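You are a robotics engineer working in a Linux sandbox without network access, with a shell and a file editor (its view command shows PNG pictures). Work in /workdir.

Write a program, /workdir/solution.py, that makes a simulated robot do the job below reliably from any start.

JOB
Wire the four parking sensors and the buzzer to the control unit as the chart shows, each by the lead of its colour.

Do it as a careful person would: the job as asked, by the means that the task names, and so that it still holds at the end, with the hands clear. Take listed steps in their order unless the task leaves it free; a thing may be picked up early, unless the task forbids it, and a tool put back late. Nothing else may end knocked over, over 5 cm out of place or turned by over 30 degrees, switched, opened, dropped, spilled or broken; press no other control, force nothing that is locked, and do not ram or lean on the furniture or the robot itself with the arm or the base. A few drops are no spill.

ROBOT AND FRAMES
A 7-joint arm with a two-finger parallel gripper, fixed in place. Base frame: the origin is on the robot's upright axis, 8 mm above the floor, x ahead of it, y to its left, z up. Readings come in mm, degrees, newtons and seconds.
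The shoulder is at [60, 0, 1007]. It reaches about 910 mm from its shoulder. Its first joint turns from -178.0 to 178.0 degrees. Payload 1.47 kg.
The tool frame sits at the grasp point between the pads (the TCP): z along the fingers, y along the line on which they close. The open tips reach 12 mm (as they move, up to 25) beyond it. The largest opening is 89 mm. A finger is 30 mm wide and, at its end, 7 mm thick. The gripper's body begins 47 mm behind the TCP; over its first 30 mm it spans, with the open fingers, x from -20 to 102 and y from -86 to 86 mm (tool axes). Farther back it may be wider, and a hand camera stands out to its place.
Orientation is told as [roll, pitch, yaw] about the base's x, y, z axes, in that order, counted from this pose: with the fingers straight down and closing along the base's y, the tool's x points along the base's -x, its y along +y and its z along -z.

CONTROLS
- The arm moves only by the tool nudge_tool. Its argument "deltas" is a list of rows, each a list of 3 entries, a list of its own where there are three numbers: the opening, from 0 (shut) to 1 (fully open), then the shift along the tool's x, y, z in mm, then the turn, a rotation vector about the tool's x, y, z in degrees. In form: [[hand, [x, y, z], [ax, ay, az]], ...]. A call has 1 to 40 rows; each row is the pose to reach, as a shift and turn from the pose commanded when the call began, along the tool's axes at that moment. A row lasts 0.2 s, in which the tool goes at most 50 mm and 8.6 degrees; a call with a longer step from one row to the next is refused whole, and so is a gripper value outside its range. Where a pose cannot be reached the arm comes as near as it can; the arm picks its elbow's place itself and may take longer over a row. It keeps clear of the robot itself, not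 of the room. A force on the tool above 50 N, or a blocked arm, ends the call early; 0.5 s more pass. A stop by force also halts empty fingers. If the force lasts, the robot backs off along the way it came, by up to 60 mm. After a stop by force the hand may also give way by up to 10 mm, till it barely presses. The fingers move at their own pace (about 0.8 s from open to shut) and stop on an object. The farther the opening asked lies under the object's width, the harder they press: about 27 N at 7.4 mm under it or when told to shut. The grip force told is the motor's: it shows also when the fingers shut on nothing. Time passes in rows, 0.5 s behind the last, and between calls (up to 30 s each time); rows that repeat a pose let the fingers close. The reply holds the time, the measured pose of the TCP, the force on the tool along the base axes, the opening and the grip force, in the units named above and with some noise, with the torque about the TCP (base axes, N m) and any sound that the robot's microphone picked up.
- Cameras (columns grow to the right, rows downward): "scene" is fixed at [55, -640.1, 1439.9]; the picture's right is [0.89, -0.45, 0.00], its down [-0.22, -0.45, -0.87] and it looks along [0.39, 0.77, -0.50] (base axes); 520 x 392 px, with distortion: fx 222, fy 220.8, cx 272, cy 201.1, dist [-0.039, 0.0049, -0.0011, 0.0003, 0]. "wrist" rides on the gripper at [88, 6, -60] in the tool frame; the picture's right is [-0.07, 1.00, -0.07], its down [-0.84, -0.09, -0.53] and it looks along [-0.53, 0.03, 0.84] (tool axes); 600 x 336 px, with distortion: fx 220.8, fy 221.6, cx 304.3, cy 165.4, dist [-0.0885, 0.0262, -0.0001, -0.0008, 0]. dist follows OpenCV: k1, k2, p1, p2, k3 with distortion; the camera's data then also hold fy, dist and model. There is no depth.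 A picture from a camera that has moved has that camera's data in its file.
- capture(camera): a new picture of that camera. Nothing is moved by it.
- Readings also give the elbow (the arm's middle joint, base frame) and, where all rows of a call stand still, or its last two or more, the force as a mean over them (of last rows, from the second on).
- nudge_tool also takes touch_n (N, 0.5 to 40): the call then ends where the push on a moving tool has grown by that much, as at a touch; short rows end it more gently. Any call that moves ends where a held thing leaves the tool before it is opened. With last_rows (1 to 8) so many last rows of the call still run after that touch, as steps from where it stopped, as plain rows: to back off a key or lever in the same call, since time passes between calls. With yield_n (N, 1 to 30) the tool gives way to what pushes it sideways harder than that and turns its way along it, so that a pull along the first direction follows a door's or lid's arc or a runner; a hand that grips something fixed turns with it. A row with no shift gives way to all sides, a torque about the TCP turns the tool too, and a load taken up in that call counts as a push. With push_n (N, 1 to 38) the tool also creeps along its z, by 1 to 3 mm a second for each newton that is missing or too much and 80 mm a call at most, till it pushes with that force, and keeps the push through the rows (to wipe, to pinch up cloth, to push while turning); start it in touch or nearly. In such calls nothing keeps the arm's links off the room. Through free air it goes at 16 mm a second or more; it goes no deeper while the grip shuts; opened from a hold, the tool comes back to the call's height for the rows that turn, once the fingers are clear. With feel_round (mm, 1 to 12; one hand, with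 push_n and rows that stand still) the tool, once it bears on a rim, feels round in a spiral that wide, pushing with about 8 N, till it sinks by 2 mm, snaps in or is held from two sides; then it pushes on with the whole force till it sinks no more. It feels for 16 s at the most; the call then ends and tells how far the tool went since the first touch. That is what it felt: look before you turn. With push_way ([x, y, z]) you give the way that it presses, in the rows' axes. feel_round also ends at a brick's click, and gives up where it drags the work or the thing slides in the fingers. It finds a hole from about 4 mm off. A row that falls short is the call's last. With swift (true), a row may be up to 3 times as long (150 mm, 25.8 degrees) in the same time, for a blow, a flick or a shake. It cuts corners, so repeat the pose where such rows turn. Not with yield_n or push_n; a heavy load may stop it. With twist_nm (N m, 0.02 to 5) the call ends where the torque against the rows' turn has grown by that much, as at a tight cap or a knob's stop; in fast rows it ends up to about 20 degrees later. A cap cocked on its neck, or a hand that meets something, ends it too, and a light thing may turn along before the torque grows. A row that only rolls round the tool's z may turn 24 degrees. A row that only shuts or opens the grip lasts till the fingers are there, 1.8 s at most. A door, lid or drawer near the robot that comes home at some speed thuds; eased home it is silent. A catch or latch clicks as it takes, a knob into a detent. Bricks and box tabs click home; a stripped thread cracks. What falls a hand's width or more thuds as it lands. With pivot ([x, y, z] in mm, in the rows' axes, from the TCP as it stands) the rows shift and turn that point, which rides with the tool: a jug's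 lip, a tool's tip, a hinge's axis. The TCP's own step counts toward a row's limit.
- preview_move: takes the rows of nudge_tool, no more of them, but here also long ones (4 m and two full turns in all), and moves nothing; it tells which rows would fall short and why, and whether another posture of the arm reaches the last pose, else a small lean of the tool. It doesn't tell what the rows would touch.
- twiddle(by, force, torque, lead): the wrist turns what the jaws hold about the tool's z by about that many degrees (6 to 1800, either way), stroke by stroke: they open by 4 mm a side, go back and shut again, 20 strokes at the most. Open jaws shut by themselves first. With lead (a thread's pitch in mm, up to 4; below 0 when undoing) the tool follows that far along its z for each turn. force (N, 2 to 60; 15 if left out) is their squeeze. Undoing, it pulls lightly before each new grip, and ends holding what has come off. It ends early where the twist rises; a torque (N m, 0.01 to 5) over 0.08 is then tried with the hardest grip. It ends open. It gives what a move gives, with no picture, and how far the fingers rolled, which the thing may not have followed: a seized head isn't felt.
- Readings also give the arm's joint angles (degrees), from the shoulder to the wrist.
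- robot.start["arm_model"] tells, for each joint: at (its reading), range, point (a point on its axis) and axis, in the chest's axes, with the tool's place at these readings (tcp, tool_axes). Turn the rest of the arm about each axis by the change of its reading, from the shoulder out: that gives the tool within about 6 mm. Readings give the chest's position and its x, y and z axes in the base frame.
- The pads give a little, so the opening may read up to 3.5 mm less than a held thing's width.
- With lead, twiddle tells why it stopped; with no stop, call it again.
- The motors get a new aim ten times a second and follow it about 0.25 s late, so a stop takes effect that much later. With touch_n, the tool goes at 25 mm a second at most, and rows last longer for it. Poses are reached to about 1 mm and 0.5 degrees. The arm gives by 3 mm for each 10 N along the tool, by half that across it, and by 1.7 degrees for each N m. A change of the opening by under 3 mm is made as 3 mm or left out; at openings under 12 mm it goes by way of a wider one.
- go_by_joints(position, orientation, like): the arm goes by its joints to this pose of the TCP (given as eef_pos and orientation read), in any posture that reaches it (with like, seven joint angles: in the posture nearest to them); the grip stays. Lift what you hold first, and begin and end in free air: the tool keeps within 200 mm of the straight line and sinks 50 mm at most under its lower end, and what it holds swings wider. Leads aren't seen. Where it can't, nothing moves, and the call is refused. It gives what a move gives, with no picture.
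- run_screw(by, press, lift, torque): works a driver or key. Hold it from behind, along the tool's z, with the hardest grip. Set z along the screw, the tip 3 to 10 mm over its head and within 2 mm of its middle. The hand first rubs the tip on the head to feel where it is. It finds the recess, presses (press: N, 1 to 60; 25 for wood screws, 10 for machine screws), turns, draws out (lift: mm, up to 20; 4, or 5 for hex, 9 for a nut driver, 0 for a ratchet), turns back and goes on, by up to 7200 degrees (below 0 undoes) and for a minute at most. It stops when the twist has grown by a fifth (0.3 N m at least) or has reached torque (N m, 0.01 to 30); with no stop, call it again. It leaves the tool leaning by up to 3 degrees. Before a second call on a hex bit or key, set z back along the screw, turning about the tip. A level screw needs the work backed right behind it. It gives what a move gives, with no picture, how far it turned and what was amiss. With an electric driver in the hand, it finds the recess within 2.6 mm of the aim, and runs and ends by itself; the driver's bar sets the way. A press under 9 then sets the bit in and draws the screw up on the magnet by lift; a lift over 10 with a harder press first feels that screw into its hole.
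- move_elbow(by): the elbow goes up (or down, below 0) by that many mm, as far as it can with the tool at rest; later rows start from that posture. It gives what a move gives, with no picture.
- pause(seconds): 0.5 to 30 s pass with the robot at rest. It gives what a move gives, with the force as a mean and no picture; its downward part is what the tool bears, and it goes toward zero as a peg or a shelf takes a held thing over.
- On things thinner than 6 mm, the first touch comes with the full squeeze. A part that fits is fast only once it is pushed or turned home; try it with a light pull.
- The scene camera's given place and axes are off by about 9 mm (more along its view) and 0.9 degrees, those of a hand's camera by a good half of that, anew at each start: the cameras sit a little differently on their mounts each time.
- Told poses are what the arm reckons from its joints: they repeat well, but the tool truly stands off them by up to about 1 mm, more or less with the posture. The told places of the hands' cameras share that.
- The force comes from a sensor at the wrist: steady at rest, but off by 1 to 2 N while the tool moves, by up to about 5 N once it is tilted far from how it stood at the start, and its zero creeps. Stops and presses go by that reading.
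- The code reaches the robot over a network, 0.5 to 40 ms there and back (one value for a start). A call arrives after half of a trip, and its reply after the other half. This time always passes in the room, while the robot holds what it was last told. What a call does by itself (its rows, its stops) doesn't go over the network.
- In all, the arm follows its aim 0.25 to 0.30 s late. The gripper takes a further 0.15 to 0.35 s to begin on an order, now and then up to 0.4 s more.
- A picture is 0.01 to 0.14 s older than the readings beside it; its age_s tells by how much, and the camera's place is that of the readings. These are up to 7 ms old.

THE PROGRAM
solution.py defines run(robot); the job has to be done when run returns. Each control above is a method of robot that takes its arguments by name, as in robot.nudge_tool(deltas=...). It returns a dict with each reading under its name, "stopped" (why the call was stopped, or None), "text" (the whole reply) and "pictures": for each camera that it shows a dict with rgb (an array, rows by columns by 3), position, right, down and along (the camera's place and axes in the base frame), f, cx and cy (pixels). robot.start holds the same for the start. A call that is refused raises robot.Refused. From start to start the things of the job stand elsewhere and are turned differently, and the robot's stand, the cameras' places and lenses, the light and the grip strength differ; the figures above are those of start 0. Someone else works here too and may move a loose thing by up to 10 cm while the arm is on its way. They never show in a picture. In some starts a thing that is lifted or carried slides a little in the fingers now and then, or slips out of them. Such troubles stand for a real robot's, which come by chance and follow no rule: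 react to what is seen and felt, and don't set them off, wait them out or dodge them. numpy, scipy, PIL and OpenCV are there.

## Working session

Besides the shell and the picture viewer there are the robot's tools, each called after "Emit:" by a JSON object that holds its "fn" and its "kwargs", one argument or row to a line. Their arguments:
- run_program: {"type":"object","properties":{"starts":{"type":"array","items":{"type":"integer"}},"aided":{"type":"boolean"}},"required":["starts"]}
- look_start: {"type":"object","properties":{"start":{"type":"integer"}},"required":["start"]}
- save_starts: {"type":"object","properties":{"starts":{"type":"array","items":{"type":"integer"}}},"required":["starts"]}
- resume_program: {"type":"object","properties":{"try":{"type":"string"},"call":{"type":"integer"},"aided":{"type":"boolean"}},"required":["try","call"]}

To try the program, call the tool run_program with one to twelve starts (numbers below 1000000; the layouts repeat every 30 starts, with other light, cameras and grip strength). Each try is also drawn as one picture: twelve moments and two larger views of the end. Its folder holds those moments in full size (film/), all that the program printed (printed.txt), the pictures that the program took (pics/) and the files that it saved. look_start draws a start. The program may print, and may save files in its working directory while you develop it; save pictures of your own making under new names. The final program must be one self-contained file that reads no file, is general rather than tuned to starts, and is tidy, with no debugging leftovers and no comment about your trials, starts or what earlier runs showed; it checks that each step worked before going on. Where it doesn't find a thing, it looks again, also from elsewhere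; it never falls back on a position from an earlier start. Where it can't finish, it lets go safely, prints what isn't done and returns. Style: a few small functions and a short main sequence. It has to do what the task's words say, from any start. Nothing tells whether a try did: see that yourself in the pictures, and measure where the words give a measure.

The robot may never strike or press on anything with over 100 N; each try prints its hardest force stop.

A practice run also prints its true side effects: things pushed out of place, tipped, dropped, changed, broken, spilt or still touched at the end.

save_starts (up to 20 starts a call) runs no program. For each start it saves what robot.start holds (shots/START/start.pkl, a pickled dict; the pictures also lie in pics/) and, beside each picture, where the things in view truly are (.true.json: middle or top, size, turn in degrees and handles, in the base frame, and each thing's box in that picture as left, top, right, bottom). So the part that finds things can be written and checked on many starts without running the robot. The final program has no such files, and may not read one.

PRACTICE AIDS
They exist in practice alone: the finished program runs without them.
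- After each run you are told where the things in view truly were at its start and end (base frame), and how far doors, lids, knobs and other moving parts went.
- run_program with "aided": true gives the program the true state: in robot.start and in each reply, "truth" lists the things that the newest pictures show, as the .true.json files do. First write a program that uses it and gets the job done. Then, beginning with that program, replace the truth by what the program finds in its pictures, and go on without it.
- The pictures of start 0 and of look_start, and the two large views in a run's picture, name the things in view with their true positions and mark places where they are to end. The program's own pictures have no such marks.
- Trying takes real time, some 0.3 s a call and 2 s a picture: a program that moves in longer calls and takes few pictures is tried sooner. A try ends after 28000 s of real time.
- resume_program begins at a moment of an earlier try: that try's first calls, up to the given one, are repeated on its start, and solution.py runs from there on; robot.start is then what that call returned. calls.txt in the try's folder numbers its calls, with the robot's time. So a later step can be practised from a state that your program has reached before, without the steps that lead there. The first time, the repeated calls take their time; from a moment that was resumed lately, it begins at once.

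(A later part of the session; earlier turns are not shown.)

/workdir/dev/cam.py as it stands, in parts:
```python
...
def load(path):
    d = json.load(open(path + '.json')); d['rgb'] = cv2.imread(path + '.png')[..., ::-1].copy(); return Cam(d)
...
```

```bash
cd /workdir; cat parts/50_plugs.py parts/60_plan.py
```

```text
# ---------------------------------------------------------------- finding plugs

def look_down(arm):
    """Two pictures of the whole table, each time from slightly other places."""
    eyes = np.array([[-130, 65, 440], [-130, -135, 440]]) + arm.dice.uniform(-15, 15, 3)
    return [arm.look_at([-145, eye[1], 0], eye, [180], [22])
            for eye in sorted(eyes, key=lambda eye: abs(eye[1] - arm.pose.p[1]))]


def look_closely(arm, spot):
    """Three pictures of a spot on the table from round about."""
    above = np.array([min(spot[0], -70), spot[1], 215])
    return [arm.look_at(spot, above + [x, y, 0]) for x, y in ((25, 75), (-85, 0), (25, -75))]


def loose_ends(views, colour, count):
    """The spots on the table under the lead's thickest loose parts."""
    space = TABLE[::2, ::2, None] + np.outer([12, 30, 48, 66], Z)
    thickness = cv2.GaussianBlur(presence(views, colour, space), (0, 0), 3) - space[..., 2] / 600
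    if colour == "white":
        thickness[space[..., 0] > -8 - 0.4 * space[..., 2]] = 0
    spots = []
    while len(spots) < count and thickness.max() > 0.1:
        note("end", colour, thickness.max(), space.reshape(-1, 3)[thickness.argmax()])
        spots.append(space.reshape(-1, 3)[thickness.argmax()] * [1, 1, 0])
        thickness[np.linalg.norm(TABLE[::2, ::2] - spots[-1], axis=-1) < 16] = 0
    return spots


def seated(views, colour, socket):
    """How surely the views show a plug of this colour at the socket."""
    return presence(views, colour, socket_place(socket) + cloud(range(-26, -5, 2), range(-4, 5, 2), 6)).mean()


def plug_pattern(yaw):
    """Weights for the maps at the heights of the body's top and of the boot; a plug adds up to 1."""
    x, y, _ = np.moveaxis(grid(range(-30, 31), range(-30, 31), 0) @ turn("z", yaw), -1, 0)
    beyond = np.maximum(abs(x) - BODY, abs(y) - HALF_PLUG)
    body, boot = beyond < -0.5, (abs(x + BODY + 7) < 7) & (abs(y) < 2.2)
    rim = (abs(beyond - 2.5) < 1.7) & ((x > 0) | (abs(y) > 5))
    return 0.7 * body / body.sum() - 0.45 * rim / rim.sum(), 0.3 * boot / boot.sum()


def find_plug(views, colour, spot):
    """The pose of the plug of this colour that lies on the table at the spot, or None."""
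    area = spot + grid(range(-55, 56), range(-55, 56), 0)
    maps = np.float32(np.dstack([presence(views, colour, area + height * Z) for height in (14.5, 8.5)]))
    yaws = np.arange(-180, 180, 5)
    scores = np.array([cv2.matchTemplate(maps, np.float32(np.dstack(plug_pattern(yaw))), cv2.TM_CCORR) for yaw in yaws])
    yaw, i, j = np.unravel_index(scores.argmax(), scores.shape)
    note("find", scores.max(), scores[yaw - 36].max())
    return Pose(area[i + 30, j + 30] + HALF_PLUG * Z, yaws[yaw]) if scores.max() > 0.55 else None


def plug_edges():
    """Pairs of points just inside and outside a plug's outline, as it is seen from behind and above."""
    sides = cloud(range(-11, 12, 4), [-HALF_PLUG, HALF_PLUG], HALF_PLUG - 1)
    front = cloud(BODY, [-5.5, -4.5, -3.5, 3.5, 4.5, 5.5], HALF_PLUG)
    back = cloud(-BODY, [-6, -5.5, 5.5, 6], -HALF_PLUG)
    outward = 1.2 * np.vstack([np.sign(sides) * Y, 0.8 * np.sign(np.vstack([front, back])) * (X + Z)])
    return np.vstack([sides, front, back]) + np.array([-outward, outward])


def fit_plug(view, colour, guesses, shifts):
    """Of the guesses, each shifted along its own axes, the one whose outline shows best, and how well."""
    fits = []
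    for guess in guesses:
        inside, outside = view.sample(view.masks[colour], guess.at(plug_edges()[:, None] + shifts[:, None]))
        contrast = np.nan_to_num(inside - outside).mean(axis=1)
        fits.append((contrast.max(), guess._replace(p=guess.at(shifts[contrast.argmax()]))))
    return max(fits, key=lambda fit: fit[0])


# ---------------------------------------------------------------- planning

def holding(grip, plug):
    """The hand's pose for this pose of the plug. The grip is the plug's pose in the hand."""
    return plug._replace(tilt=plug.tilt - grip.tilt).placing(grip.p, plug.p)


def grip_for(tilt, gap):
    """The grip on a lying plug with the fingertips just behind its face and this far over the table."""
    front, rear = Pose(np.zeros(3), 0.0, tilt).at([[15, 0, -TIP], [-15, 0, -TIP]])
    middle = np.array([front[0] + 3 - BODY, 0, rear[2] - gap + HALF_PLUG])
    return Pose(Pose(np.zeros(3), 0.0, tilt).local(middle), 0.0, -tilt)


def finger_room(hand, opening):
    """Points that fill the room where the fingers come down and shut."""
    side = opening / 2
    return hand.at(np.vstack([
        cloud(range(-16, 17, 2), np.linspace(-side - 8, side + 8, 25), np.array([1, 4, 8, 12]) - TIP),
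        cloud(range(-16, 17, 2), np.linspace(-side - 12, side + 12, 25), [-5, 5, 15])]))


def clutter(views, hand, opening, plug):
    """The cost of the leads in the fingers' way, apart from the plug that they are to take."""
    points = finger_room(hand, opening)
    points = points[abs(plug.local(points)[:, 1]) > HALF_PLUG + 3.5]
    return 3 * np.sqrt(over(presence(views, "any", points), 0.4).sum())


def way_cost(arm, way):
    """What it costs to take a held thing along these hand poses."""
    spins = [arm.posture(pose)[0][6] for pose in way]
    return (max(arm.strain(pose) + arm.intrusion(pose, 2 * HALF_PLUG) for pose in way)
            + 100 * (np.abs(np.diff(spins)) > 180).any())


def plan_carry(arm, plug, grip, socket):
    """The cost and the plug's poses from the table to the socket. The wrist may have to turn the long way."""
    options, goal, short = [], socket_place(socket), wrap(-plug.yaw)
    for swing, roll in itertools.product((short, short - np.copysign(360, short)), range(-20, 21, 10)):
        lane = -135 if abs(swing) > 100 else -80
        start, end = [min(plug.p[0], lane), plug.p[1], CARRY_HEIGHT], [lane, goal[1], CARRY_HEIGHT]
        count = int(abs(swing) / 20) + 3
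        way = [plug.moved((CARRY_HEIGHT - plug.p[2]) * Z)]
        way += [Pose(row[:3], row[3], 0.0, row[4])
                for row in np.linspace([*start, plug.yaw, 0], [*end, plug.yaw + swing, roll], count)]
        way += [Pose(place, 0.0, 0.0, roll) for place in (np.array([-PIN - 6, *end[1:]]), goal - BODY * X)]
        cost = way_cost(arm, [holding(grip, pose) for pose in way])
        options.append((cost + abs(swing) / 60 + (roll / 15) ** 2, way[:-1]))
    return cheapest(options)


def side_holds(views, plug):
    """Ways (cost, hold) to take a plug by its sides, from behind. A leaning hand rolls it a little."""
    for (tilt, gap), opening, roll in itertools.product(
            ((12, 1.5), (18, 1.5), (24, 1.5), (12, 4), (18, 4), (6, 1.5), (6, 4), (6, 6), (10, 6)), (27, 21), (0, -14, 14)):
        grip = grip_for(tilt, gap)
        hand = holding(grip, plug.moved(abs(roll) / 9 * Z)._replace(roll=roll))
        cost = abs(tilt - 13) / 8 + gap / 2 + abs(roll) / 5 + (27 - opening) / 12
        yield cost + clutter(views, hand, opening, plug), Hold(hand, opening, 14, grip)


def front_holds(views, plug):
    """Ways (cost, hold) to take a plug by its sides, with the camera over its pin."""
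    for cost, hold in side_holds(views, plug._replace(yaw=plug.yaw + 180)):
        yield cost, hold._replace(grip=hold.grip._replace(yaw=180))


def end_holds(views, plug):
    """Ways (cost, hold) to take a plug crosswise, by its end faces above the pin."""
    for side, tilt, along in itertools.product((-102, -90, -78, 78, 90, 102), (14, 24), (-8, 0, 8)):
        hand = Pose(plug.p, plug.yaw + side, tilt).placing([along, 0, -TIP], plug.p + 2.5 * Z)
        cost = 3 + abs(abs(side) - 90) / 6 + abs(along) / 4 - tilt / 24
        yield cost + clutter(views, hand, 42, plug), Hold(hand, 42, 28, Pose(hand.local(plug.p), -np.sign(side) * 90))


def cord_holds(views, colour, spot):
    """Ways (cost, hold) to take a lead by its cord, best near its end at the spot."""
    area = spot + grid(range(-180, 181), range(-180, 181), 0)
    cord = np.max([presence(views, colour, area + height * Z) - height / 200 for height in range(3, 46, 7)], axis=0)
    ridge = cv2.GaussianBlur(cord, (0, 0), 1.5)
    length = np.float32(8 * np.linalg.norm(area - spot, axis=-1))
    toll = np.float32(8 - 7 * (ndimage.maximum_filter(ridge, 9) > 0.2))
    for shape in (cv2.MORPH_CROSS, cv2.MORPH_RECT) * 170:
        length = np.minimum(length, cv2.erode(length, cv2.getStructuringElement(shape, (3, 3))) + toll)
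    yaws = np.arange(0, 180, 10)
    lines = np.array([cloud(range(-14, 15, 4), 0, 0) @ turn("z", yaw).T for yaw in yaws])[..., :2]
    for cell in np.argwhere((ridge > 0.3) & (ridge > 0.9 * ndimage.maximum_filter(ridge, 7)) & (length > 36))[::6]:
        along = ndimage.map_coordinates(cord, (cell + lines).T, order=1).mean(axis=0)
        behind, ahead = ndimage.map_coordinates(length, (cell + lines[along.argmax(), [2, -3]]).T, order=1)
        hand = Pose(area[tuple(cell)] + (TIP + 0.5) * Z, yaws[along.argmax()] + 180 * (ahead > behind))
        room = finger_room(hand, PINCH)
        foreign = over(presence(views, "any", room) - presence(views, colour, room), 0.4).sum()
        cost = 3 + 2.5 * np.sqrt(foreign) + 40 * over(0.5, along.max()) + length[tuple(cell)] / 25
        for back in (0, 180):
            grip = Pose(length[tuple(cell)] * turn("z", back) @ X, back)
            yield cost, Hold(hand._replace(yaw=hand.yaw + back), PINCH, 4, grip)


def best_hold(arm, holds, limit):
    """The cheapest hold, counting the arm's trouble with it and like holds tried before. None above the limit."""
    options = []
    for cost, hold in holds:
        if cost < limit:
            tries = sum(np.linalg.norm(old.hand.p - hold.hand.p) < 18 for old in arm.tried if old.width == hold.width)
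            options.append((cost + 2 * arm.strain(hold.hand) + 10 * arm.intrusion(hold.hand, hold.opening) + 7 * tries, hold))
    cost, hold = cheapest(options)
    note("hold", cost, hold and hold[:3], hold and hold.grip.p)
    return hold if cost < limit else None


def plan_grasp(arm, views, plug, socket):
    """The best hold with which the plug can go straight into the socket, or None."""
    carry = cache(lambda tilt: plan_carry(arm, plug, grip_for(tilt, 1.5), socket)[0])
    return best_hold(arm, ((cost + 0.3 * carry(hold.hand.tilt), hold) for cost, hold in side_holds(views, plug)), 16)


def plan_lay_down(arm, overview, held, spot):
    """A way for the hand that brings the plug from the spot to free table. Held is its pose in the hand.

    A plug that hangs on a length of cord can only be pulled, and ends pointing where it came from.
    """
    crowd = cv2.GaussianBlur(np.max([presence([view], "any", TABLE + 8 * Z) for view in overview], axis=0), (0, 0), 9)
    start = arm.pose.moved(over(CARRY_HEIGHT, arm.pose.p[2]) * Z)
    places = cloud(range(-280, -65, 10), range(-330, 241, 10), HALF_PLUG)
    room = np.vstack([cloud([-10, 12], [-14, 0, 14], 0), cloud([-35, -55, -75, -95], 0, 0)])
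    options = []
    for swing in range(-80, 81, 20):
        yaw = start.yaw + held.yaw + swing
        busy = ndimage.map_coordinates(crowd, (places[:, None] + room @ turn("z", yaw).T - TABLE[0, 0]).T[:2], order=1)
        shifts = (places - start._replace(yaw=start.yaw + swing).at(held.p)) * [1, 1, 0]
        costs = (8 * busy[:6].sum(axis=0) + 8 * np.square(busy[6:]).sum(axis=0) + (swing / 45) ** 2
                 + np.square(shifts / 120).sum(axis=1)
                 + abs(np.linalg.norm((spot - places)[:, :2], axis=1) - 60) / 30 + over(places[:, 0], -110) / 30
                 + over(abs(held.p[0]), 30) / 30 * (wrap(heading(spot - places) - yaw) / 35) ** 2)
        for pick in costs.argsort()[:15]:
            end = Pose(start.p + shifts[pick], start.yaw + swing, start.tilt)
            later = holding(grip_for(12, 1.5), Pose(places[pick], yaw))
            options.append((costs[pick] + way_cost(arm, between(start, end, 60)) + arm.intrusion(end, 42)
                            + over(-320, end.p[0]) / 10 + arm.strain(later) + arm.intrusion(later, 45), (start, end)))
    return cheapest(options)[1]


def plan_next(overview, chart, plugged, goes):
    """The (colour, spot, socket) whose cord will come to lie over the fewest loose plugs."""
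    ends = [(colour, spot) for colour, sockets in chart.items() if sockets - plugged
            for spot in loose_ends(overview, colour, len(sockets - plugged))]
    options = []
    for colour, spot in ends:
        middle = np.average(TABLE[::3, ::3].reshape(-1, 3), axis=0,
                            weights=presence(overview, colour, TABLE[::3, ::3] + 4 * Z).ravel() + 1e-6)
        for socket in sorted(chart[colour] - plugged):
            bend = socket_place(socket) - 110 * X
            cord = np.vstack([np.linspace(socket_place(socket), bend), np.linspace(bend, middle)])
            gaps = [np.linalg.norm((cord - other)[:, :2], axis=1).min() for _, other in ends if other is not spot]
            cover = np.exp(-np.square(gaps) / 60 ** 2).sum()
            options.append((cover + over(goes[colour], 3) / 3 - spot[0] / 250, (colour, spot, socket)))
    return cheapest(options)[1]
```

```bash
cd /workdir; cat parts/70_act.py parts/80_main.py dev/h_log.py dev/lg.py dev/lg.sh dev/ed.py dev/show.py dev/rep.py
```

```text
# ---------------------------------------------------------------- handling

def take(arm, hold):
    """Lower the open fingers, shut them and check that they hold a thing of the right width."""
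    arm.grip(hold.opening)
    arm.settle(hold.hand.moved(18 * Z))
    arm.move(hold.hand, step=5, touch_n=4)
    if arm.pose.p[2] > hold.hand.p[2] + 3.5:
        raise Trouble("the fingers came down on something")
    if abs(arm.grip(0) - hold.width) > 3:
        note("width", arm.state["opening"])
        arm.grip(hold.opening)
        raise Trouble("the fingers did not get it")


def pick_up(arm, views, colour, plug, socket):
    """From just over the plug, look at it once more, and take it. Gives the hold as it came out."""
    view = arm.look()
    contrast, seen = fit_plug(view, colour, [plug._replace(yaw=plug.yaw + more) for more in range(-12, 13, 2)],
                              cloud(np.arange(-4, 4.1, 0.5), np.arange(-3, 3.1, 0.5), 0))
    note("hover", contrast, plug.local(seen.p), seen.yaw - plug.yaw)
    hold = plan_grasp(arm, [*views, view], seen, socket)
    if contrast < 0.25 or hold is None:
        raise Trouble("the plug does not lie as it seemed")
    take(arm, hold)
    return hold._replace(grip=hold.grip._replace(p=arm.pose.local(hold.hand.at(hold.grip.p)) * [1, 0, 1]))


def lay_down(arm, overview, hold, spot):
    """Put what the hand took from the spot on a free part of the table."""
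    start, end = plan_lay_down(arm, overview, hold.grip, spot)
    note("lay", end, end.at(hold.grip.p))
    arm.reach(start, end, touch_n=10)
    arm.shift((hold.hand.p[2] + 1 - end.p[2]) * Z, step=5, touch_n=4)
    let_go(arm, hold.opening)


def let_go(arm, opening):
    arm.grip(opening)
    arm.shift(over(105, arm.pose.p[2]) * arm.pose._replace(tilt=0).axes[:, 2], touch_n=10)
    arm.grip(RESTING)


def break_off(arm):
    """Free the hand after a step that went wrong. What it still holds is lowered first."""
    if arm.opening == 0 and arm.state["opening"] > 0.8:
        arm.shift(-over(arm.pose.p[0], -75) * X, touch_n=8)
        arm.shift(-over(arm.pose.p[2], TIP + 8) * Z, step=5, touch_n=4)
    let_go(arm, max(arm.state["opening"] + 6, PINCH))


def pull_clear(arm, overview, views, colour, spot, plug):
    """Bring a plug that can't go from where it lies into its socket onto free table."""
    by_plug = [holds(views, plug) for holds in (side_holds, front_holds, end_holds) if plug]
    hold = best_hold(arm, itertools.chain(cord_holds(views, colour, spot), *by_plug), 40)
    note("pinch")
    if hold is None:
        raise Trouble("there is no room to take the lead")
    arm.tried.append(hold)
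    arm.travel(hold.hand.moved(55 * Z))
    take(arm, hold)
    lay_down(arm, overview, hold, spot)


def push_home(arm):
    """Push step by step, giving way sideways, and ease off. True if the plug snapped in and holds a light pull."""
    rest, aim, snapped = arm.force, arm.pose.p, False
    depths = [aim[0]] * 2
    while len(depths) < 16 and depths[-1] < depths[0] + 19:
        step = 3.5 * X + 0.25 * (arm.force - rest) * [0, 1, 1]
        aim = aim + step
        arm.shift(step)
        snapped |= "snap" in arm.state.get("heard", "")
        depths.append(arm.pose.p[0])
        note("push", arm.force - rest, depths[-1] - depths[0] - 5, arm.pose.p[1:], snapped)
        if (rest - arm.force)[0] > (20 if snapped else 32 if depths[-1] > depths[-3] + 0.5 else 13):
            break
    arm.shift(arm.pose.p - aim - 1.5 * X, step=5)
    note("ease", arm.force - rest)
    return snapped and "pop" not in arm.state.get("heard", "")


def plug_in(arm, grip, socket):
    """Lower the held plug before the socket and push it in, feeling round the hole where it misses."""
    above = arm.pose
    for y, z in ((0, 1.2), (0, 4), (0, -1.5), (0, 7), (2.5, 1.5), (-2.5, 1.5), (0, -4)):
        before = holding(grip, Pose(socket_place(socket) + [-PIN - 5, y, z], 0.0, 0.0, above.roll))
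        arm.settle(before)
        if push_home(arm):
            return True
        note("MISS")
        arm.move(before, step=5)
    arm.reach(above, touch_n=10)
    return False


def connect(arm, overview, colour, spot, socket):
    """One go at bringing the plug at the spot into the socket."""
    views = look_closely(arm, spot)
    plug = find_plug(views, colour, spot)
    note("CONNECT", colour, socket, spot, plug)
    hold = plug and plan_grasp(arm, views, plug, socket)
    if hold is None:
        pull_clear(arm, overview, views, colour, spot, plug)
        return
    try:
        arm.travel(hold.hand.moved(55 * Z))
        hold = pick_up(arm, views, colour, plug, socket)
    finally:
        arm.tried.append(hold)
    hand, grip = hold.hand, hold.grip
    cost, way = plan_carry(arm, Pose(hand.at(grip.p), hand.yaw, 0.0, hand.roll), grip, socket)
    note("carry", cost, way[-2].yaw - way[0].yaw, way[-1].roll)
    arm.reach(*(holding(grip, pose) for pose in way), touch_n=10)
    if plug_in(arm, grip, socket):
        arm.plugged.add(socket)
        let_go(arm, 22)
    else:
        lay_down(arm, overview, hold, spot)


# ---------------------------------------------------------------- the job

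def check_sockets(arm, chart):
    """Forget which sockets were plugged, and see it anew."""
    arm.plugged = set()
    views = look_down(arm)
    note("seated", " ".join("%s*=%.2f" % (name[-1], seated(views, colour, name)) for colour in chart for name in sorted(chart[colour])))
    arm.plugged = {socket for colour in chart for socket in chart[colour] if seated(views, colour, socket) > 0.25}


def wire(arm, chart):
    goes = dict.fromkeys(chart, 0)
    for _ in range(20):
        try:
            overview = look_down(arm)
            job = plan_next(overview, chart, arm.plugged, goes)
            if job:
                goes[job[0]] += 1
                connect(arm, overview, *job)
            if len(arm.plugged) == len(SOCKET_Y):
                check_sockets(arm, chart)
        except Trouble as trouble:
            note("TROUBLE", trouble)
            break_off(arm)
        if len(arm.plugged) == len(SOCKET_Y):
            return


def run(robot):
    arm = Arm(robot)
    arm.grip(RESTING)
    spot_bumper(arm)
    measure_bumper(arm)
    chart = chart_rows(arm.look_at([150, -30, 260], [-170, 0, 400], range(-40, 41, 10)))
    wire(arm, chart)
    print("missing", set(SOCKET_Y) - arm.plugged)

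import pickle, traceback, time
_out = open('log.txt', 'w'); _log = []; _arm = None; _t0 = time.time(); _n = {}
def _f(a):
    if isinstance(a, Pose): return '<%s %s>' % (_f(a.p), _f(np.array(a[1:], float)))
    if isinstance(a, np.ndarray): return '[' + ' '.join('%.1f' % x for x in a.ravel()) + ']'
    if isinstance(a, (float, np.floating)): return '%.2f' % a
    if isinstance(a, (list, tuple)): return '(' + ' '.join(map(_f, a)) + ')'
    return str(a)
def note(*a):
    _n[a[0]] = _n.get(a[0], 0) + 1
    print('%4.0f #%d c%d' % (_arm.state['clock'], len(_log) - 1, _calls[0]), *map(_f, a), file=_out, flush=True)
    if _log: _log[-1]['notes'].append([tuple(x) if isinstance(x, Pose) else x if isinstance(x, (str, float, int, np.ndarray, np.floating)) else _f(x) for x in a])
_calls = [0]
class _Spy:
    def __init__(s, r): s.r = r; s.start = r.start; s.Refused = r.Refused; s.truth = None; s.f = open('moves.txt', 'w')
    def __getattr__(s, k):
        def call(**kw):
            _calls[0] += 1
            r = getattr(s.r, k)(**kw)
            if k == 'capture': s.truth = r.get('truth')
            elif 'eef_pos' in r:
                print('c%d' % _calls[0], k[:5], len(kw.get('deltas', [])), '%.0f' % r['clock'], _f(_arm.in_frame(np.array(r['eef_pos']), turn('xyz', r['orientation']))), _f(np.array(r['wrist_force']) @ _arm.frame.axes), r['opening'], np.round(r['joint angles']).astype(int), r.get('heard', ''), (r['stopped'] or '')[:70], 'SHORT' * ('out of reach' in r['text']), file=s.f, flush=True)
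                if r.get('heard') not in (None, 'snap'): note('HEARD', r['heard'])
            return r
        return call
_init, _look, _run = Arm.__init__, Arm.look, run
def _init2(s, robot):
    global _arm
    _arm = s; _init(s, robot)
def _look2(s):
    v = _look(s)
    _log.append(dict(pic=v.picture, truth=s.robot.truth, cal=(s.frame.p, s.frame.yaw, s.mount), state={k: x for k, x in s.state.items() if k not in ('truth', 'pictures')}, notes=[], call=_calls[0], plugged=set(s.plugged), start=None if _log else s.robot.start))
    return v
Arm.__init__, Arm.look = _init2, _look2
def run(robot):
    try: _run(_Spy(robot))
    except Exception: print(traceback.format_exc()[-300:])
    print('clock', round(_arm.state['clock']), 'calls', _calls[0])
    pickle.dump(_log, open('log.pkl', 'wb'))
    print({k: v for k, v in _n.items() if k.isupper() or k in ('pinch', 'lay')}, round(time.time() - _t0), 's', round(time.process_time()), 'cpu')

_plug_in = plug_in
def plug_in(arm, grip, socket):
    state = arm.state; arm.look()
    hand = arm.pose; plug = Pose(hand.at(grip.p), hand.yaw, hand.tilt + grip.tilt, hand.roll)
    near = [(np.linalg.norm(arm.frame.local(np.array(t['centre'])) - plug.p), t) for t in _things(arm.robot.truth) if 'centre' in t and 'plug' in t['name']]
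    t = cheapest(near)[1]
    note('inhand', grip, plug.local(arm.frame.local(np.array(t['centre']))) if t else '', t and 90 - t['tilt'])
    return _plug_in(arm, grip, socket)
def _things(t):
    return t or []
import sys,re,glob
# one line per go; -a shows clean goes too
def short(l):
    l=re.sub(r' -?0\.0 -?0\.0\]',']',l); l=re.sub(r'(-?\d+\.\d+)',lambda m:'%d'%round(float(m[1])) if abs(float(m[1]))>=3 else '%.1f'%float(m[1]),l); return re.sub(r'[][()]|(?<=0)\.0','',l).replace('the force on the tool changed by as much as was asked','touch')
for d in sorted(glob.glob('/workdir/runs/'+sys.argv[1])):
    print('==',d.split('/')[-1]); gos=[]
    for l in open(d+'/log.txt'):
        t,k,c,tag,*r=l.split(); r=short(' '.join(r))
        if tag=='CONNECT': gos.append(['%s %s %s'%(t,k,r.replace('sensor ','s').replace(' 0 <',' <').replace(' 8 ',' '))]); bad=0
        elif not gos: gos.append([''])
        elif tag=='hold': hold=r
        elif tag=='pinch': gos[-1].append('MOVE '+hold)
        elif tag=='hover' and float(r.split()[0])<.4: gos[-1].append('hover '+r)
        elif tag=='carry': gos[-1].append('g '+re.sub(r'<\S+ \S+ \S+ \S+ (.*)> (\S+).*',r'<\1> \2',hold))
        elif tag=='inhand': gos[-1].append('ih'+r.split('>')[1])
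        elif tag=='lay': gos[-1].append('LAY '+' '.join(r.split('> ')[1].split()[:2]))
        elif tag in('width','TROUBLE','HEARD','MISS','seated','WRONG'): gos[-1].append((tag.upper()+' '+r[:70 if tag=='seated' else 34]+(' '+c if tag=='TROUBLE' else '')).strip())
    for g in gos:
        s=' | '.join(g).replace('MISS | '*6,'7x')
        if '-a' in sys.argv or re.search('[A-Z]{3}',s): print(s)
#!/bin/bash
# lg.sh run_start [from to]
awk -v a=${2:-0} -v b=${3:-99999} '$1>=a && $1<=b' /workdir/runs/$1/log.txt | grep -v -E " (${X:-push|ease|hover|carry|end|seated}) " | sed -E 's/ c[0-9]+ / /; s/ -?0.0 -?0.0\]/]/g; s/ (7.5|25.5|70.0)\]/]/g; s/\.0([] ])/\1/g; s/<\[4.2 0 -22.9\] \[0 -12 0\]>/g12/; s/([0-9][0-9])\.[0-9]([] ])/\1\2/g; s/[][]//g; s/the force on the tool changed.*/touch/' | cut -c1-130
import re, glob
def _file(key):
    fs=[f for f in glob.glob('/workdir/parts/*.py') if key in open(f).read()]; assert len(fs)==1, (key, fs); return fs[0]
def sub(a, b):
    p=_file(a); s=open(p).read(); open(p,'w').write(s.replace(a,b))
def fn(name, text):
    p=_file('def '+name+'('); s=open(p).read(); a=s.index('def '+name+'(')
    if s[a-1]==' ':
        a-=4; m=re.search(r'\n\n(?=    def |    @|\n)', s[a:])
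    else: m=re.search(r'\n\n\n(?=def |class |# ---|[A-Z]|\Z)', s[a:])
    b=a+m.start() if m else len(s)-1
    open(p,'w').write(s[:a]+text.strip('\n')+s[b:] if text else s[:a]+s[b:].lstrip('\n'))
import sys; from util import *
# usage: show.py run_dir cols scale idx...
d=glob.glob('/workdir/runs/'+sys.argv[1])[0]; L=pickle.load(open(d+'/log.pkl','rb')); ims=[]; sc=float(sys.argv[3])
for k in map(int,sys.argv[4:]):
    im=cv2.resize(u8(L[k]['pic']['rgb'][...,::-1].astype(float),.8),None,fx=sc,fy=sc,interpolation=cv2.INTER_AREA if sc<1 else cv2.INTER_CUBIC); cv2.putText(im,str(k),(4,14),0,.5,(0,255,255)); ims.append(im)
sheet('/workdir/v/a.png',ims,int(sys.argv[2]))
from util import *
import sol, types, sys
from sol import *
sol.note=lambda *a: None
class Run:
    def __init__(s,name):
        s.L=pickle.load(open(glob.glob('/workdir/runs/'+name+'/log.pkl')[0],'rb'))
        n=int(name.split('start')[1]); s.st=s.L[0].get('start') or pickle.load(open('/workdir/shots/%d/start.pkl'%n,'rb'))
    def V(s,k): return mkview(s.L[k],s.L[k]['cal'])
    def arm(s,k):
        a=Arm(types.SimpleNamespace(start=s.st)); a.frame=s.V(k).frame; a.mount=s.L[k]['cal'][2]; a.state=s.L[k]['state']; a.plugged=set(s.L[k].get('plugged',())); return a
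    def events(s,tag):
        return [(k,n) for k,e in enumerate(s.L) for n in e['notes'] if n[0]==tag]
```

```bash
cd /workdir; cat dev/util.py | head -60; python3 dev/lg.py '018_start*' 2>/dev/null | cut -c1-260 | head -90; free -m; nproc
```

```text
import json, pickle, glob, time, cv2, numpy as np
def pic(path):
    path = path[:-4] if path.endswith('.png') else path
    d = json.load(open(path + '.json')); d['rgb'] = cv2.imread(path + '.png')[..., ::-1].copy(); return d
def sheet(out, ims, cols):
    h = max(i.shape[0] for i in ims); w = max(i.shape[1] for i in ims)
    ims = [cv2.copyMakeBorder(i if i.ndim == 3 else cv2.cvtColor(i, cv2.COLOR_GRAY2BGR), 0, h - i.shape[0] + 2, 0, w - i.shape[1] + 2, 0) for i in ims]
    while len(ims) % cols: ims.append(np.zeros_like(ims[0]))
    cv2.imwrite(out, np.vstack([np.hstack(ims[i:i + cols]) for i in range(0, len(ims), cols)]))
def logs(pat='/workdir/runs/0[01][09]_start*/log.pkl'):
    fs = sorted(glob.glob(pat), key=lambda f: int(f.split('start')[1].split('/')[0]))
    return {int(f.split('start')[1].split('/')[0]): pickle.load(open(f, 'rb')) for f in fs}
def u8(a, g=0.7):
    return (255 * (np.nan_to_num(a).clip(0, 255) / 255.) ** g).astype(np.uint8)
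def mkview(e, cal):
    import sol
    f = sol.Pose(*cal[:2]); st = e['state']
    pitch, roll, yaw = sol.Rotation.from_matrix(f.axes.T @ sol.turn('xyz', st['orientation'])).as_euler('yxz', degrees=True)
    hand = sol.Pose(f.local(np.array(st['eef_pos'])), yaw, -pitch, roll)
    v = sol.View(e['pic'], f, cal[2], sol.finger_corners(hand, st['opening']) + [sol.socket_place(n) + sol.cloud([-38, 2], [-11, 11], [-11, 11]) for n in e.get('plugged', ())]); v.hand = hand; v.frame = f
    return v
== 018_start1
77 #15 green s3 -20 -150 <-18 -148 55> | MOVE 5 <-55 -203 26 60> 13 4 53 | LAY -80 -170
255 #34 yellow s2 -30 -2.0 <-31 -3 -125> | MOVE 4 <-45 7 30 -35 24 0> 42 28 7 0 -27 | LAY -110 -10
305 #39 yellow s2 -70 16 <-70 17 -130> | MOVE 5 <-84 58 26 270> 13 4 42 | LAY -120 50
== 018_start12
80 #15 green s3 -22 -162 <-21 -163 105> | MOVE 14 <-33 -169 32 27 14 0> 42 28 7 -0 -27 | WIDTH 0 | TROUBLE the fingers did not get it c61
133 #20 green s3 -18 -154 <-18 -154 90> | MOVE 10 <-51 -323 26 70> 13 4 169 | LAY -70 -210
388 #46 yellow D -20 102 <-22 101 -120> | MOVE 6 <-90 33 26 0> 13 4 86 | LAY -80 90
441 #51 yellow D -56 78 <-59 77 -170> | MOVE 5 <-49 119 26 350> 13 4 41 | TROUBLE the fingers came down on something c279
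486 #56 yellow D -60 72 <-60 72 175> | MOVE 6 <-49 24 26 0> 13 4 77 | LAY -100 140
1049 #96 yellow s2 -136 162 <-139 162 -155> | hover 0.3 0.6 -0.4 0 10 | WIDTH 17 | TROUBLE the fingers did not get it c551
1184 #109 yellow s2 -138 162 <-140 161 -145> | MOVE 2.0 <-134 153 33 -235 24 0> 42 28 -1.0 -0 -27 | WIDTH 0 | TROUBLE the fingers did not get it c619
1238 #114 yellow s2 -132 172 <-136 170 -155> | MOVE 4 <-137 173 36 -65 24 0> 42 28 -9 0 -27 | LAY -190 210
1301 #119 yellow s2 -180 198 0 None | MOVE 6 <-122 192 26 80> 13 4 71 | LAY -190 110
1368 #124 yellow s2 -208 138 0 None | MOVE 6 <-150 112 26 90> 13 4 64 | LAY -210 80
1433 #129 yellow s2 -218 42 <-221 40 -105> | g 1.4 <12 0> 27 | ih -1.3 -0.3 0.5 0 | SEATED B*=1.0 1*=0.9 D*=0.8 2*=0.8 A*=1.0 3*=0.9 E*=0.9 4*=1.0 C*=1.0 r*=1.0
== 018_start15
128 #20 green s3 -72 -190 <-67 -181 125> | MOVE 8 <-66 -180 36 47 14 0> 42 28 -9 0 -27 | WIDTH 0 | TROUBLE the fingers did not get it c93
167 #25 green s3 -44 -188 <-46 -187 125> | MOVE 2.4 <-51 -190 34 35 14 0> 42 28 -0.6 -0 -27 | LAY -120 -170
281 #37 yellow s2 -62 -10 <-63 -10 -120> | MOVE 0.9 <-67 -18 29 60 12 0> 27 14 4 0 -23 | LAY -110 -50
533 #63 white C -230 -20 <-231 -19 -80> | MOVE 2.0 <-221 -17 33 -170 24 0> 42 28 -1.0 -0 -27 | LAY -280 -60
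671 #75 blue s4 -164 -68 <-164 -67 90> | MOVE 6 <-157 -133 26 100> 13 4 65 | LAY -110 -100
738 #80 blue s4 -134 -108 <-136 -106 120> | g 1.6 <12 0> 27 | ih 0.8 0.3 4 18 | 7xMISS | LAY -108 -253
1140 #101 white C -270 -42 <-289 -62 -95> | MOVE 5 <-285 -3 26 270> 13 4 39 | LAY -250 10
1193 #106 white C -250 -10 <-250 -9 -95> | MOVE 4 <-240 -10 33 -185 24 0> 42 28 -1.0 -0 -27 | LAY -220 -60
1328 #118 white buzzer -270 -72 <-271 -72 -135> | g 1.7 <12 0> 27 | ih 0.7 -0.1 0.3 0 | SEATED B*=1.0 1*=0.9 D*=0.9 2*=0.9 A*=1.0 3*=1.0 E*=1.0 4*=0.9 C*=1.0 r*=1.0
== 018_start18
== 018_start3
68 #13 yellow s2 -28 20 <-27 21 -75> | MOVE 4 <-33 19 34 15 14 0> 42 28 -0.6 -0 -27 | LAY -110 -70
119 #18 green s3 -28 -104 <-28 -102 95> | MOVE 4 <-34 -102 34 5 14 0> 42 28 -0.6 -0 -27 | LAY -110 -120
170 #23 yellow s2 -94 -16 <-94 -15 -75> | MOVE 8 <-128 54 26 330> 13 4 70 | TROUBLE the fingers came down on something c108
209 #28 yellow s2 -94 -16 <-95 -14 -75> | MOVE 10 <-113 -80 26 120> 13 4 67 | TROUBLE the fingers came down on something c134
245 #33 yellow s2 -94 -14 <-94 -15 -75> | MOVE 9 <-91 -27 30 105 24 0> 21 14 2.4 0 -26 | LAY -150 10
348 #45 yellow s2 -158 20 <-148 6 -70> | MOVE 4 <-132 12 30 -160 24 0> 42 28 7 -0 -27 | LAY -120 60
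394 #50 red s1 -176 -20 <-171 -14 -90> | MOVE 7 <-192 25 26 280> 13 4 45 | LAY -240 30
438 #55 red s1 -170 -10 <-170 -11 -85> | MOVE 9 <-172 -11 36 -175 14 0> 42 28 -9 -0 -27 | LAY -130 -60
560 #67 yellow s2 -124 58 <-124 59 -60> | hover 0.3 -1.4 2.1 0 -2 | WIDTH 17 | TROUBLE the fingers did not get it c354
688 #80 yellow s2 -122 58 <-122 59 -60> | hover 0.3 -1.5 0.6 0 -2 | WIDTH 17 | TROUBLE the fingers did not get it c426
817 #93 green A -94 -176 <-94 -171 85> | MOVE 5 <-98 -216 26 90> 13 4 40 | LAY -160 -200
930 #98 yellow s2 -122 58 <-121 59 -60> | WIDTH 17 | TROUBLE the fingers did not get it c528
980 #104 yellow s2 -122 58 <-121 59 -60> | MOVE 1.4 <-116 50 30 120 18 0> 27 14 4 0 -25 | WIDTH 17 | TROUBLE the fingers did not get it c555
== 018_start4
725 #78 white buzzer -310 18 <-311 18 -85> | g 2.5 <12 0> 27 | ih -0.5 -0.5 0.2 0 | SEATED B*=1.0 1*=1.0 D*=0.9 2*=1.0 A*=1.0 3*=0.9 E*=1.0 4*=0.8 C*=1.0 r*=1.0
== 018_start5
61 #13 green s3 -34 -96 <-33 -96 105> | MOVE 8 <-46 -100 32 15 14 0> 42 28 7 0 -27 | WIDTH 0 | TROUBLE the fingers did not get it c52
103 #18 green s3 -30 -100 <-29 -100 105> | MOVE 9 <-58 -150 26 310> 13 4 153 | LAY -80 -70
157 #23 green s3 -30 -92 <-30 -91 120> | MOVE 22 <-41 -84 33 300 18 14> 21 14 2.8 0 -27 | TROUBLE the fingers came down on something c104
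196 #28 green s3 -30 -92 <-30 -91 120> | MOVE 13 <-97 -238 26 200> 13 4 -176 | LAY -70 -140
246 #33 yellow s2 -28 -22 <-28 -21 -100> | MOVE 5 <-63 29 26 290> 13 4 53 | LAY -100 30
293 #38 red s1 -150 88 <-148 86 -80> | MOVE 9 <-142 86 34 -182 14 0> 42 28 -0.6 -0 -27 | WIDTH 0 | TROUBLE the fingers did not get it c186
402 #50 red s1 -150 86 <-173 90 -95> | MOVE 2.0 <-183 91 33 -5 24 0> 42 28 -1.0 0 -27 | LAY -250 80
== 018_start7
== 018_start8
208 #28 yellow s2 -58 34 <-83 42 -100> | g 13 <10 14> 21 | ih 1.0 -0.7 -1.6 0 | 7xMISS | LAY -120 75
356 #35 yellow s2 -52 72 <-48 70 -55> | MOVE 4 <-66 109 26 270> 13 4 37 | TROUBLE the fingers came down on something c251
758 #75 blue E -148 -110 <-149 -110 85> | g 8 <10 14> 27 | TROUBLE stopped in row 31: the held thing  c485
839 #81 blue E -162 -52 0 None | MOVE 7 <-149 -147 26 80> 13 4 102 | LAY -110 -90
933 #86 blue E -126 -138 <-128 -136 135> | TROUBLE the plug does not lie as it seemed c536
971 #92 blue E -126 -138 <-128 -136 135> | MOVE 7 <-94 -234 26 60> 13 4 96 | LAY -150 -190
1113 #104 white buzzer -246 2.0 0 None | MOVE 5 <-208 2.0 26 180> 13 4 38 | LAY -200 -40
1167 #109 white buzzer -138 2.0 0 None | MOVE 5 <-177 -9 26 200> 13 4 -39 | LAY -190 -40 | TROUBLE stopped in row 3: touch; the comma c661
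1222 #114 white buzzer -152 -4 0 None | MOVE 6 <-68 1.0 26 360> 13 4 -84 | WIDTH 0 | TROUBLE the fingers did not get it c688
1268 #119 white buzzer -146 -2.0 0 None | MOVE 7 <-240 -11 26 0> 13 4 94 | LAY -200 20 | TROUBLE stopped in row 4: touch; the comma c715
1410 #131 white buzzer -308 0 None | MOVE 4 <-271 6 26 180> 13 4 37 | LAY -270 -40
== 018_start9
65 #14 yellow s2 -42 -10 <-43 -13 -125> | MOVE 2.0 <-51 -7 33 -35 24 0> 42 28 -1.0 -0 -27 | LAY -120 -10
180 #26 green s3 -56 -94 <-56 -94 110> | g 6 <12 -14> 27 | TROUBLE stopped in row 1: the held thing l c131
292 #39 red s1 -146 38 <-171 21 -135> | TROUBLE the plug does not lie as it seemed c195
321 #45 red s1 -146 38 <-171 21 -135> | MOVE 4 <-183 33 30 -45 24 0> 42 28 7 -0 -27 | LAY -130 -20
440 #57 red s1 -142 38 <-142 36 -125> | MOVE 4 <-156 46 30 -35 24 0> 42 28 7 0 -27 | LAY -190 10
489 #62 red s1 -114 2.0 <-114 0 -115> | g 7 <18 -14> 27 | ih 1.7 0.3 -1.2 0 | MISS
583 #69 yellow D -116 44 <-115 41 -75> | WIDTH 17 | TROUBLE the fingers did not get it c369
631 #75 yellow D -116 46 <-116 44 -75> | WIDTH 18 | TROUBLE the fingers did not get it c399
1149 #116 white buzzer -248 -96 <-247 -96 -85> | g 1.8 <12 0> 27 | ih 1.2 -0.3 -0.2 0 | SEATED B*=1.0 1*=1.0 D*=0.9 2*=0.9 A*=1.0 3*=0.9 E*=1.0 4*=0.8 C*=1.0 r*=1.0
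               total        used        free      shared  buff/cache   available
Mem:            3984         329        3219          13         662        3655
Swap:              0           0           0
2
```

```bash
cd /workdir; grep -h REFUSED runs/01[5-8]*/log.txt | cut -c1-220 | head; grep -c REFUSED runs/01[5-8]*/log.txt | grep -v ':0'; echo; python3 - <<'E'
import glob,re,collections
c=collections.Counter()
for f in glob.glob('/workdir/runs/01[678]*/moves.txt'):
    prev=None
    for l in open(f):
        m=re.search(r'> \[[^]]*\] (\S+) \[',l); o=float(m[1])
        if prev is not None and o<prev-3 and o<33 and abs(o-27)>.4 and abs(o-21)>.4 and abs(o-13)>.3: c[round(o*2)/2]+=1
        prev=o
print(sorted(c.items()))
E
ls shots | wc -l; ls runs | sed 's/_.*//' | uniq -c | tr '\n' ' '; df -h /workdir | tail -1
```

```text
  61 #11 c41 REFUSED it found no way there; nothing moved
 106 #15 c66 REFUSED it found no way there; nothing moved
 169 #20 c98 REFUSED it found no way there; nothing moved
 294 #34 c185 REFUSED it found no way there; nothing moved
 370 #42 c232 REFUSED it found no way there; nothing moved
 422 #47 c260 REFUSED it found no way there; nothing moved
 466 #52 c287 REFUSED it found no way there; nothing moved
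 524 #57 c314 REFUSED it found no way there; nothing moved
 698 #70 c398 REFUSED it found no way there; nothing moved
 791 #78 c443 REFUSED it found no way there; nothing moved
runs/018_start12/log.txt:19
runs/018_start18/log.txt:1

[(0.0, 25), (1.0, 1), (2.5, 11), (3.0, 15), (3.5, 12), (12.5, 20), (13.5, 5), (14.0, 1), (14.5, 14), (15.0, 109), (15.5, 18), (16.0, 5), (16.5, 2), (17.0, 6), (17.5, 2), (20.5, 2), (26.5, 8), (28.0, 18), (28.5, 4), (29.0, 1)]
40
      1 003       1 004       1 005       1 006      10 007       3 008       3 009      12 010       1 011       1 012       1 013       1 014       1 015       3 016      12 017      10 018 /dev/vda        252G  3.6G   78G   5% /
```

```bash
cd /workdir; ls dev; python3 - <<'E'
import json,glob
for f in glob.glob('/workdir/shots/3/**/*.true.json',recursive=True):
    t=json.load(open(f)); t=t if isinstance(t,list) else t.get('things',t)
    print(f,[x['name'] for x in t]); print([x for x in t if 'unit' in x['name'] or 'bumper' in x['name']][:2])
E
```

```text
base.py
cal.pkl
cam.py
ed.py
h_log.py
h_probe.py
h_survey.py
lg.py
lg.sh
mont.py
rep.py
seat.py
show.py
sol.py
t1.py
t10.py
t11.py
t12.py
t13.py
t14.py
t15.py
t16.py
t17.py
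t18.py
t2.py
t3.py
t4.py
t5.py
t6.py
t7.py
t8.py
t9.py
util.py
/workdir/shots/3/pics/000_wrist.true.json ['red lead', 'red plug', 'red plug', 'yellow lead', 'yellow plug', 'yellow plug', 'green lead', 'green plug', 'green plug', 'blue lead', 'blue plug', 'blue plug', 'white lead', 'white plug', 'white plug']
[]
/workdir/shots/3/pics/000_scene.true.json ['red lead', 'red plug', 'red plug', 'yellow lead', 'yellow plug', 'yellow plug', 'green lead', 'green plug', 'green plug', 'blue lead', 'blue plug', 'blue plug', 'white lead', 'white plug', 'white plug']
[]
```

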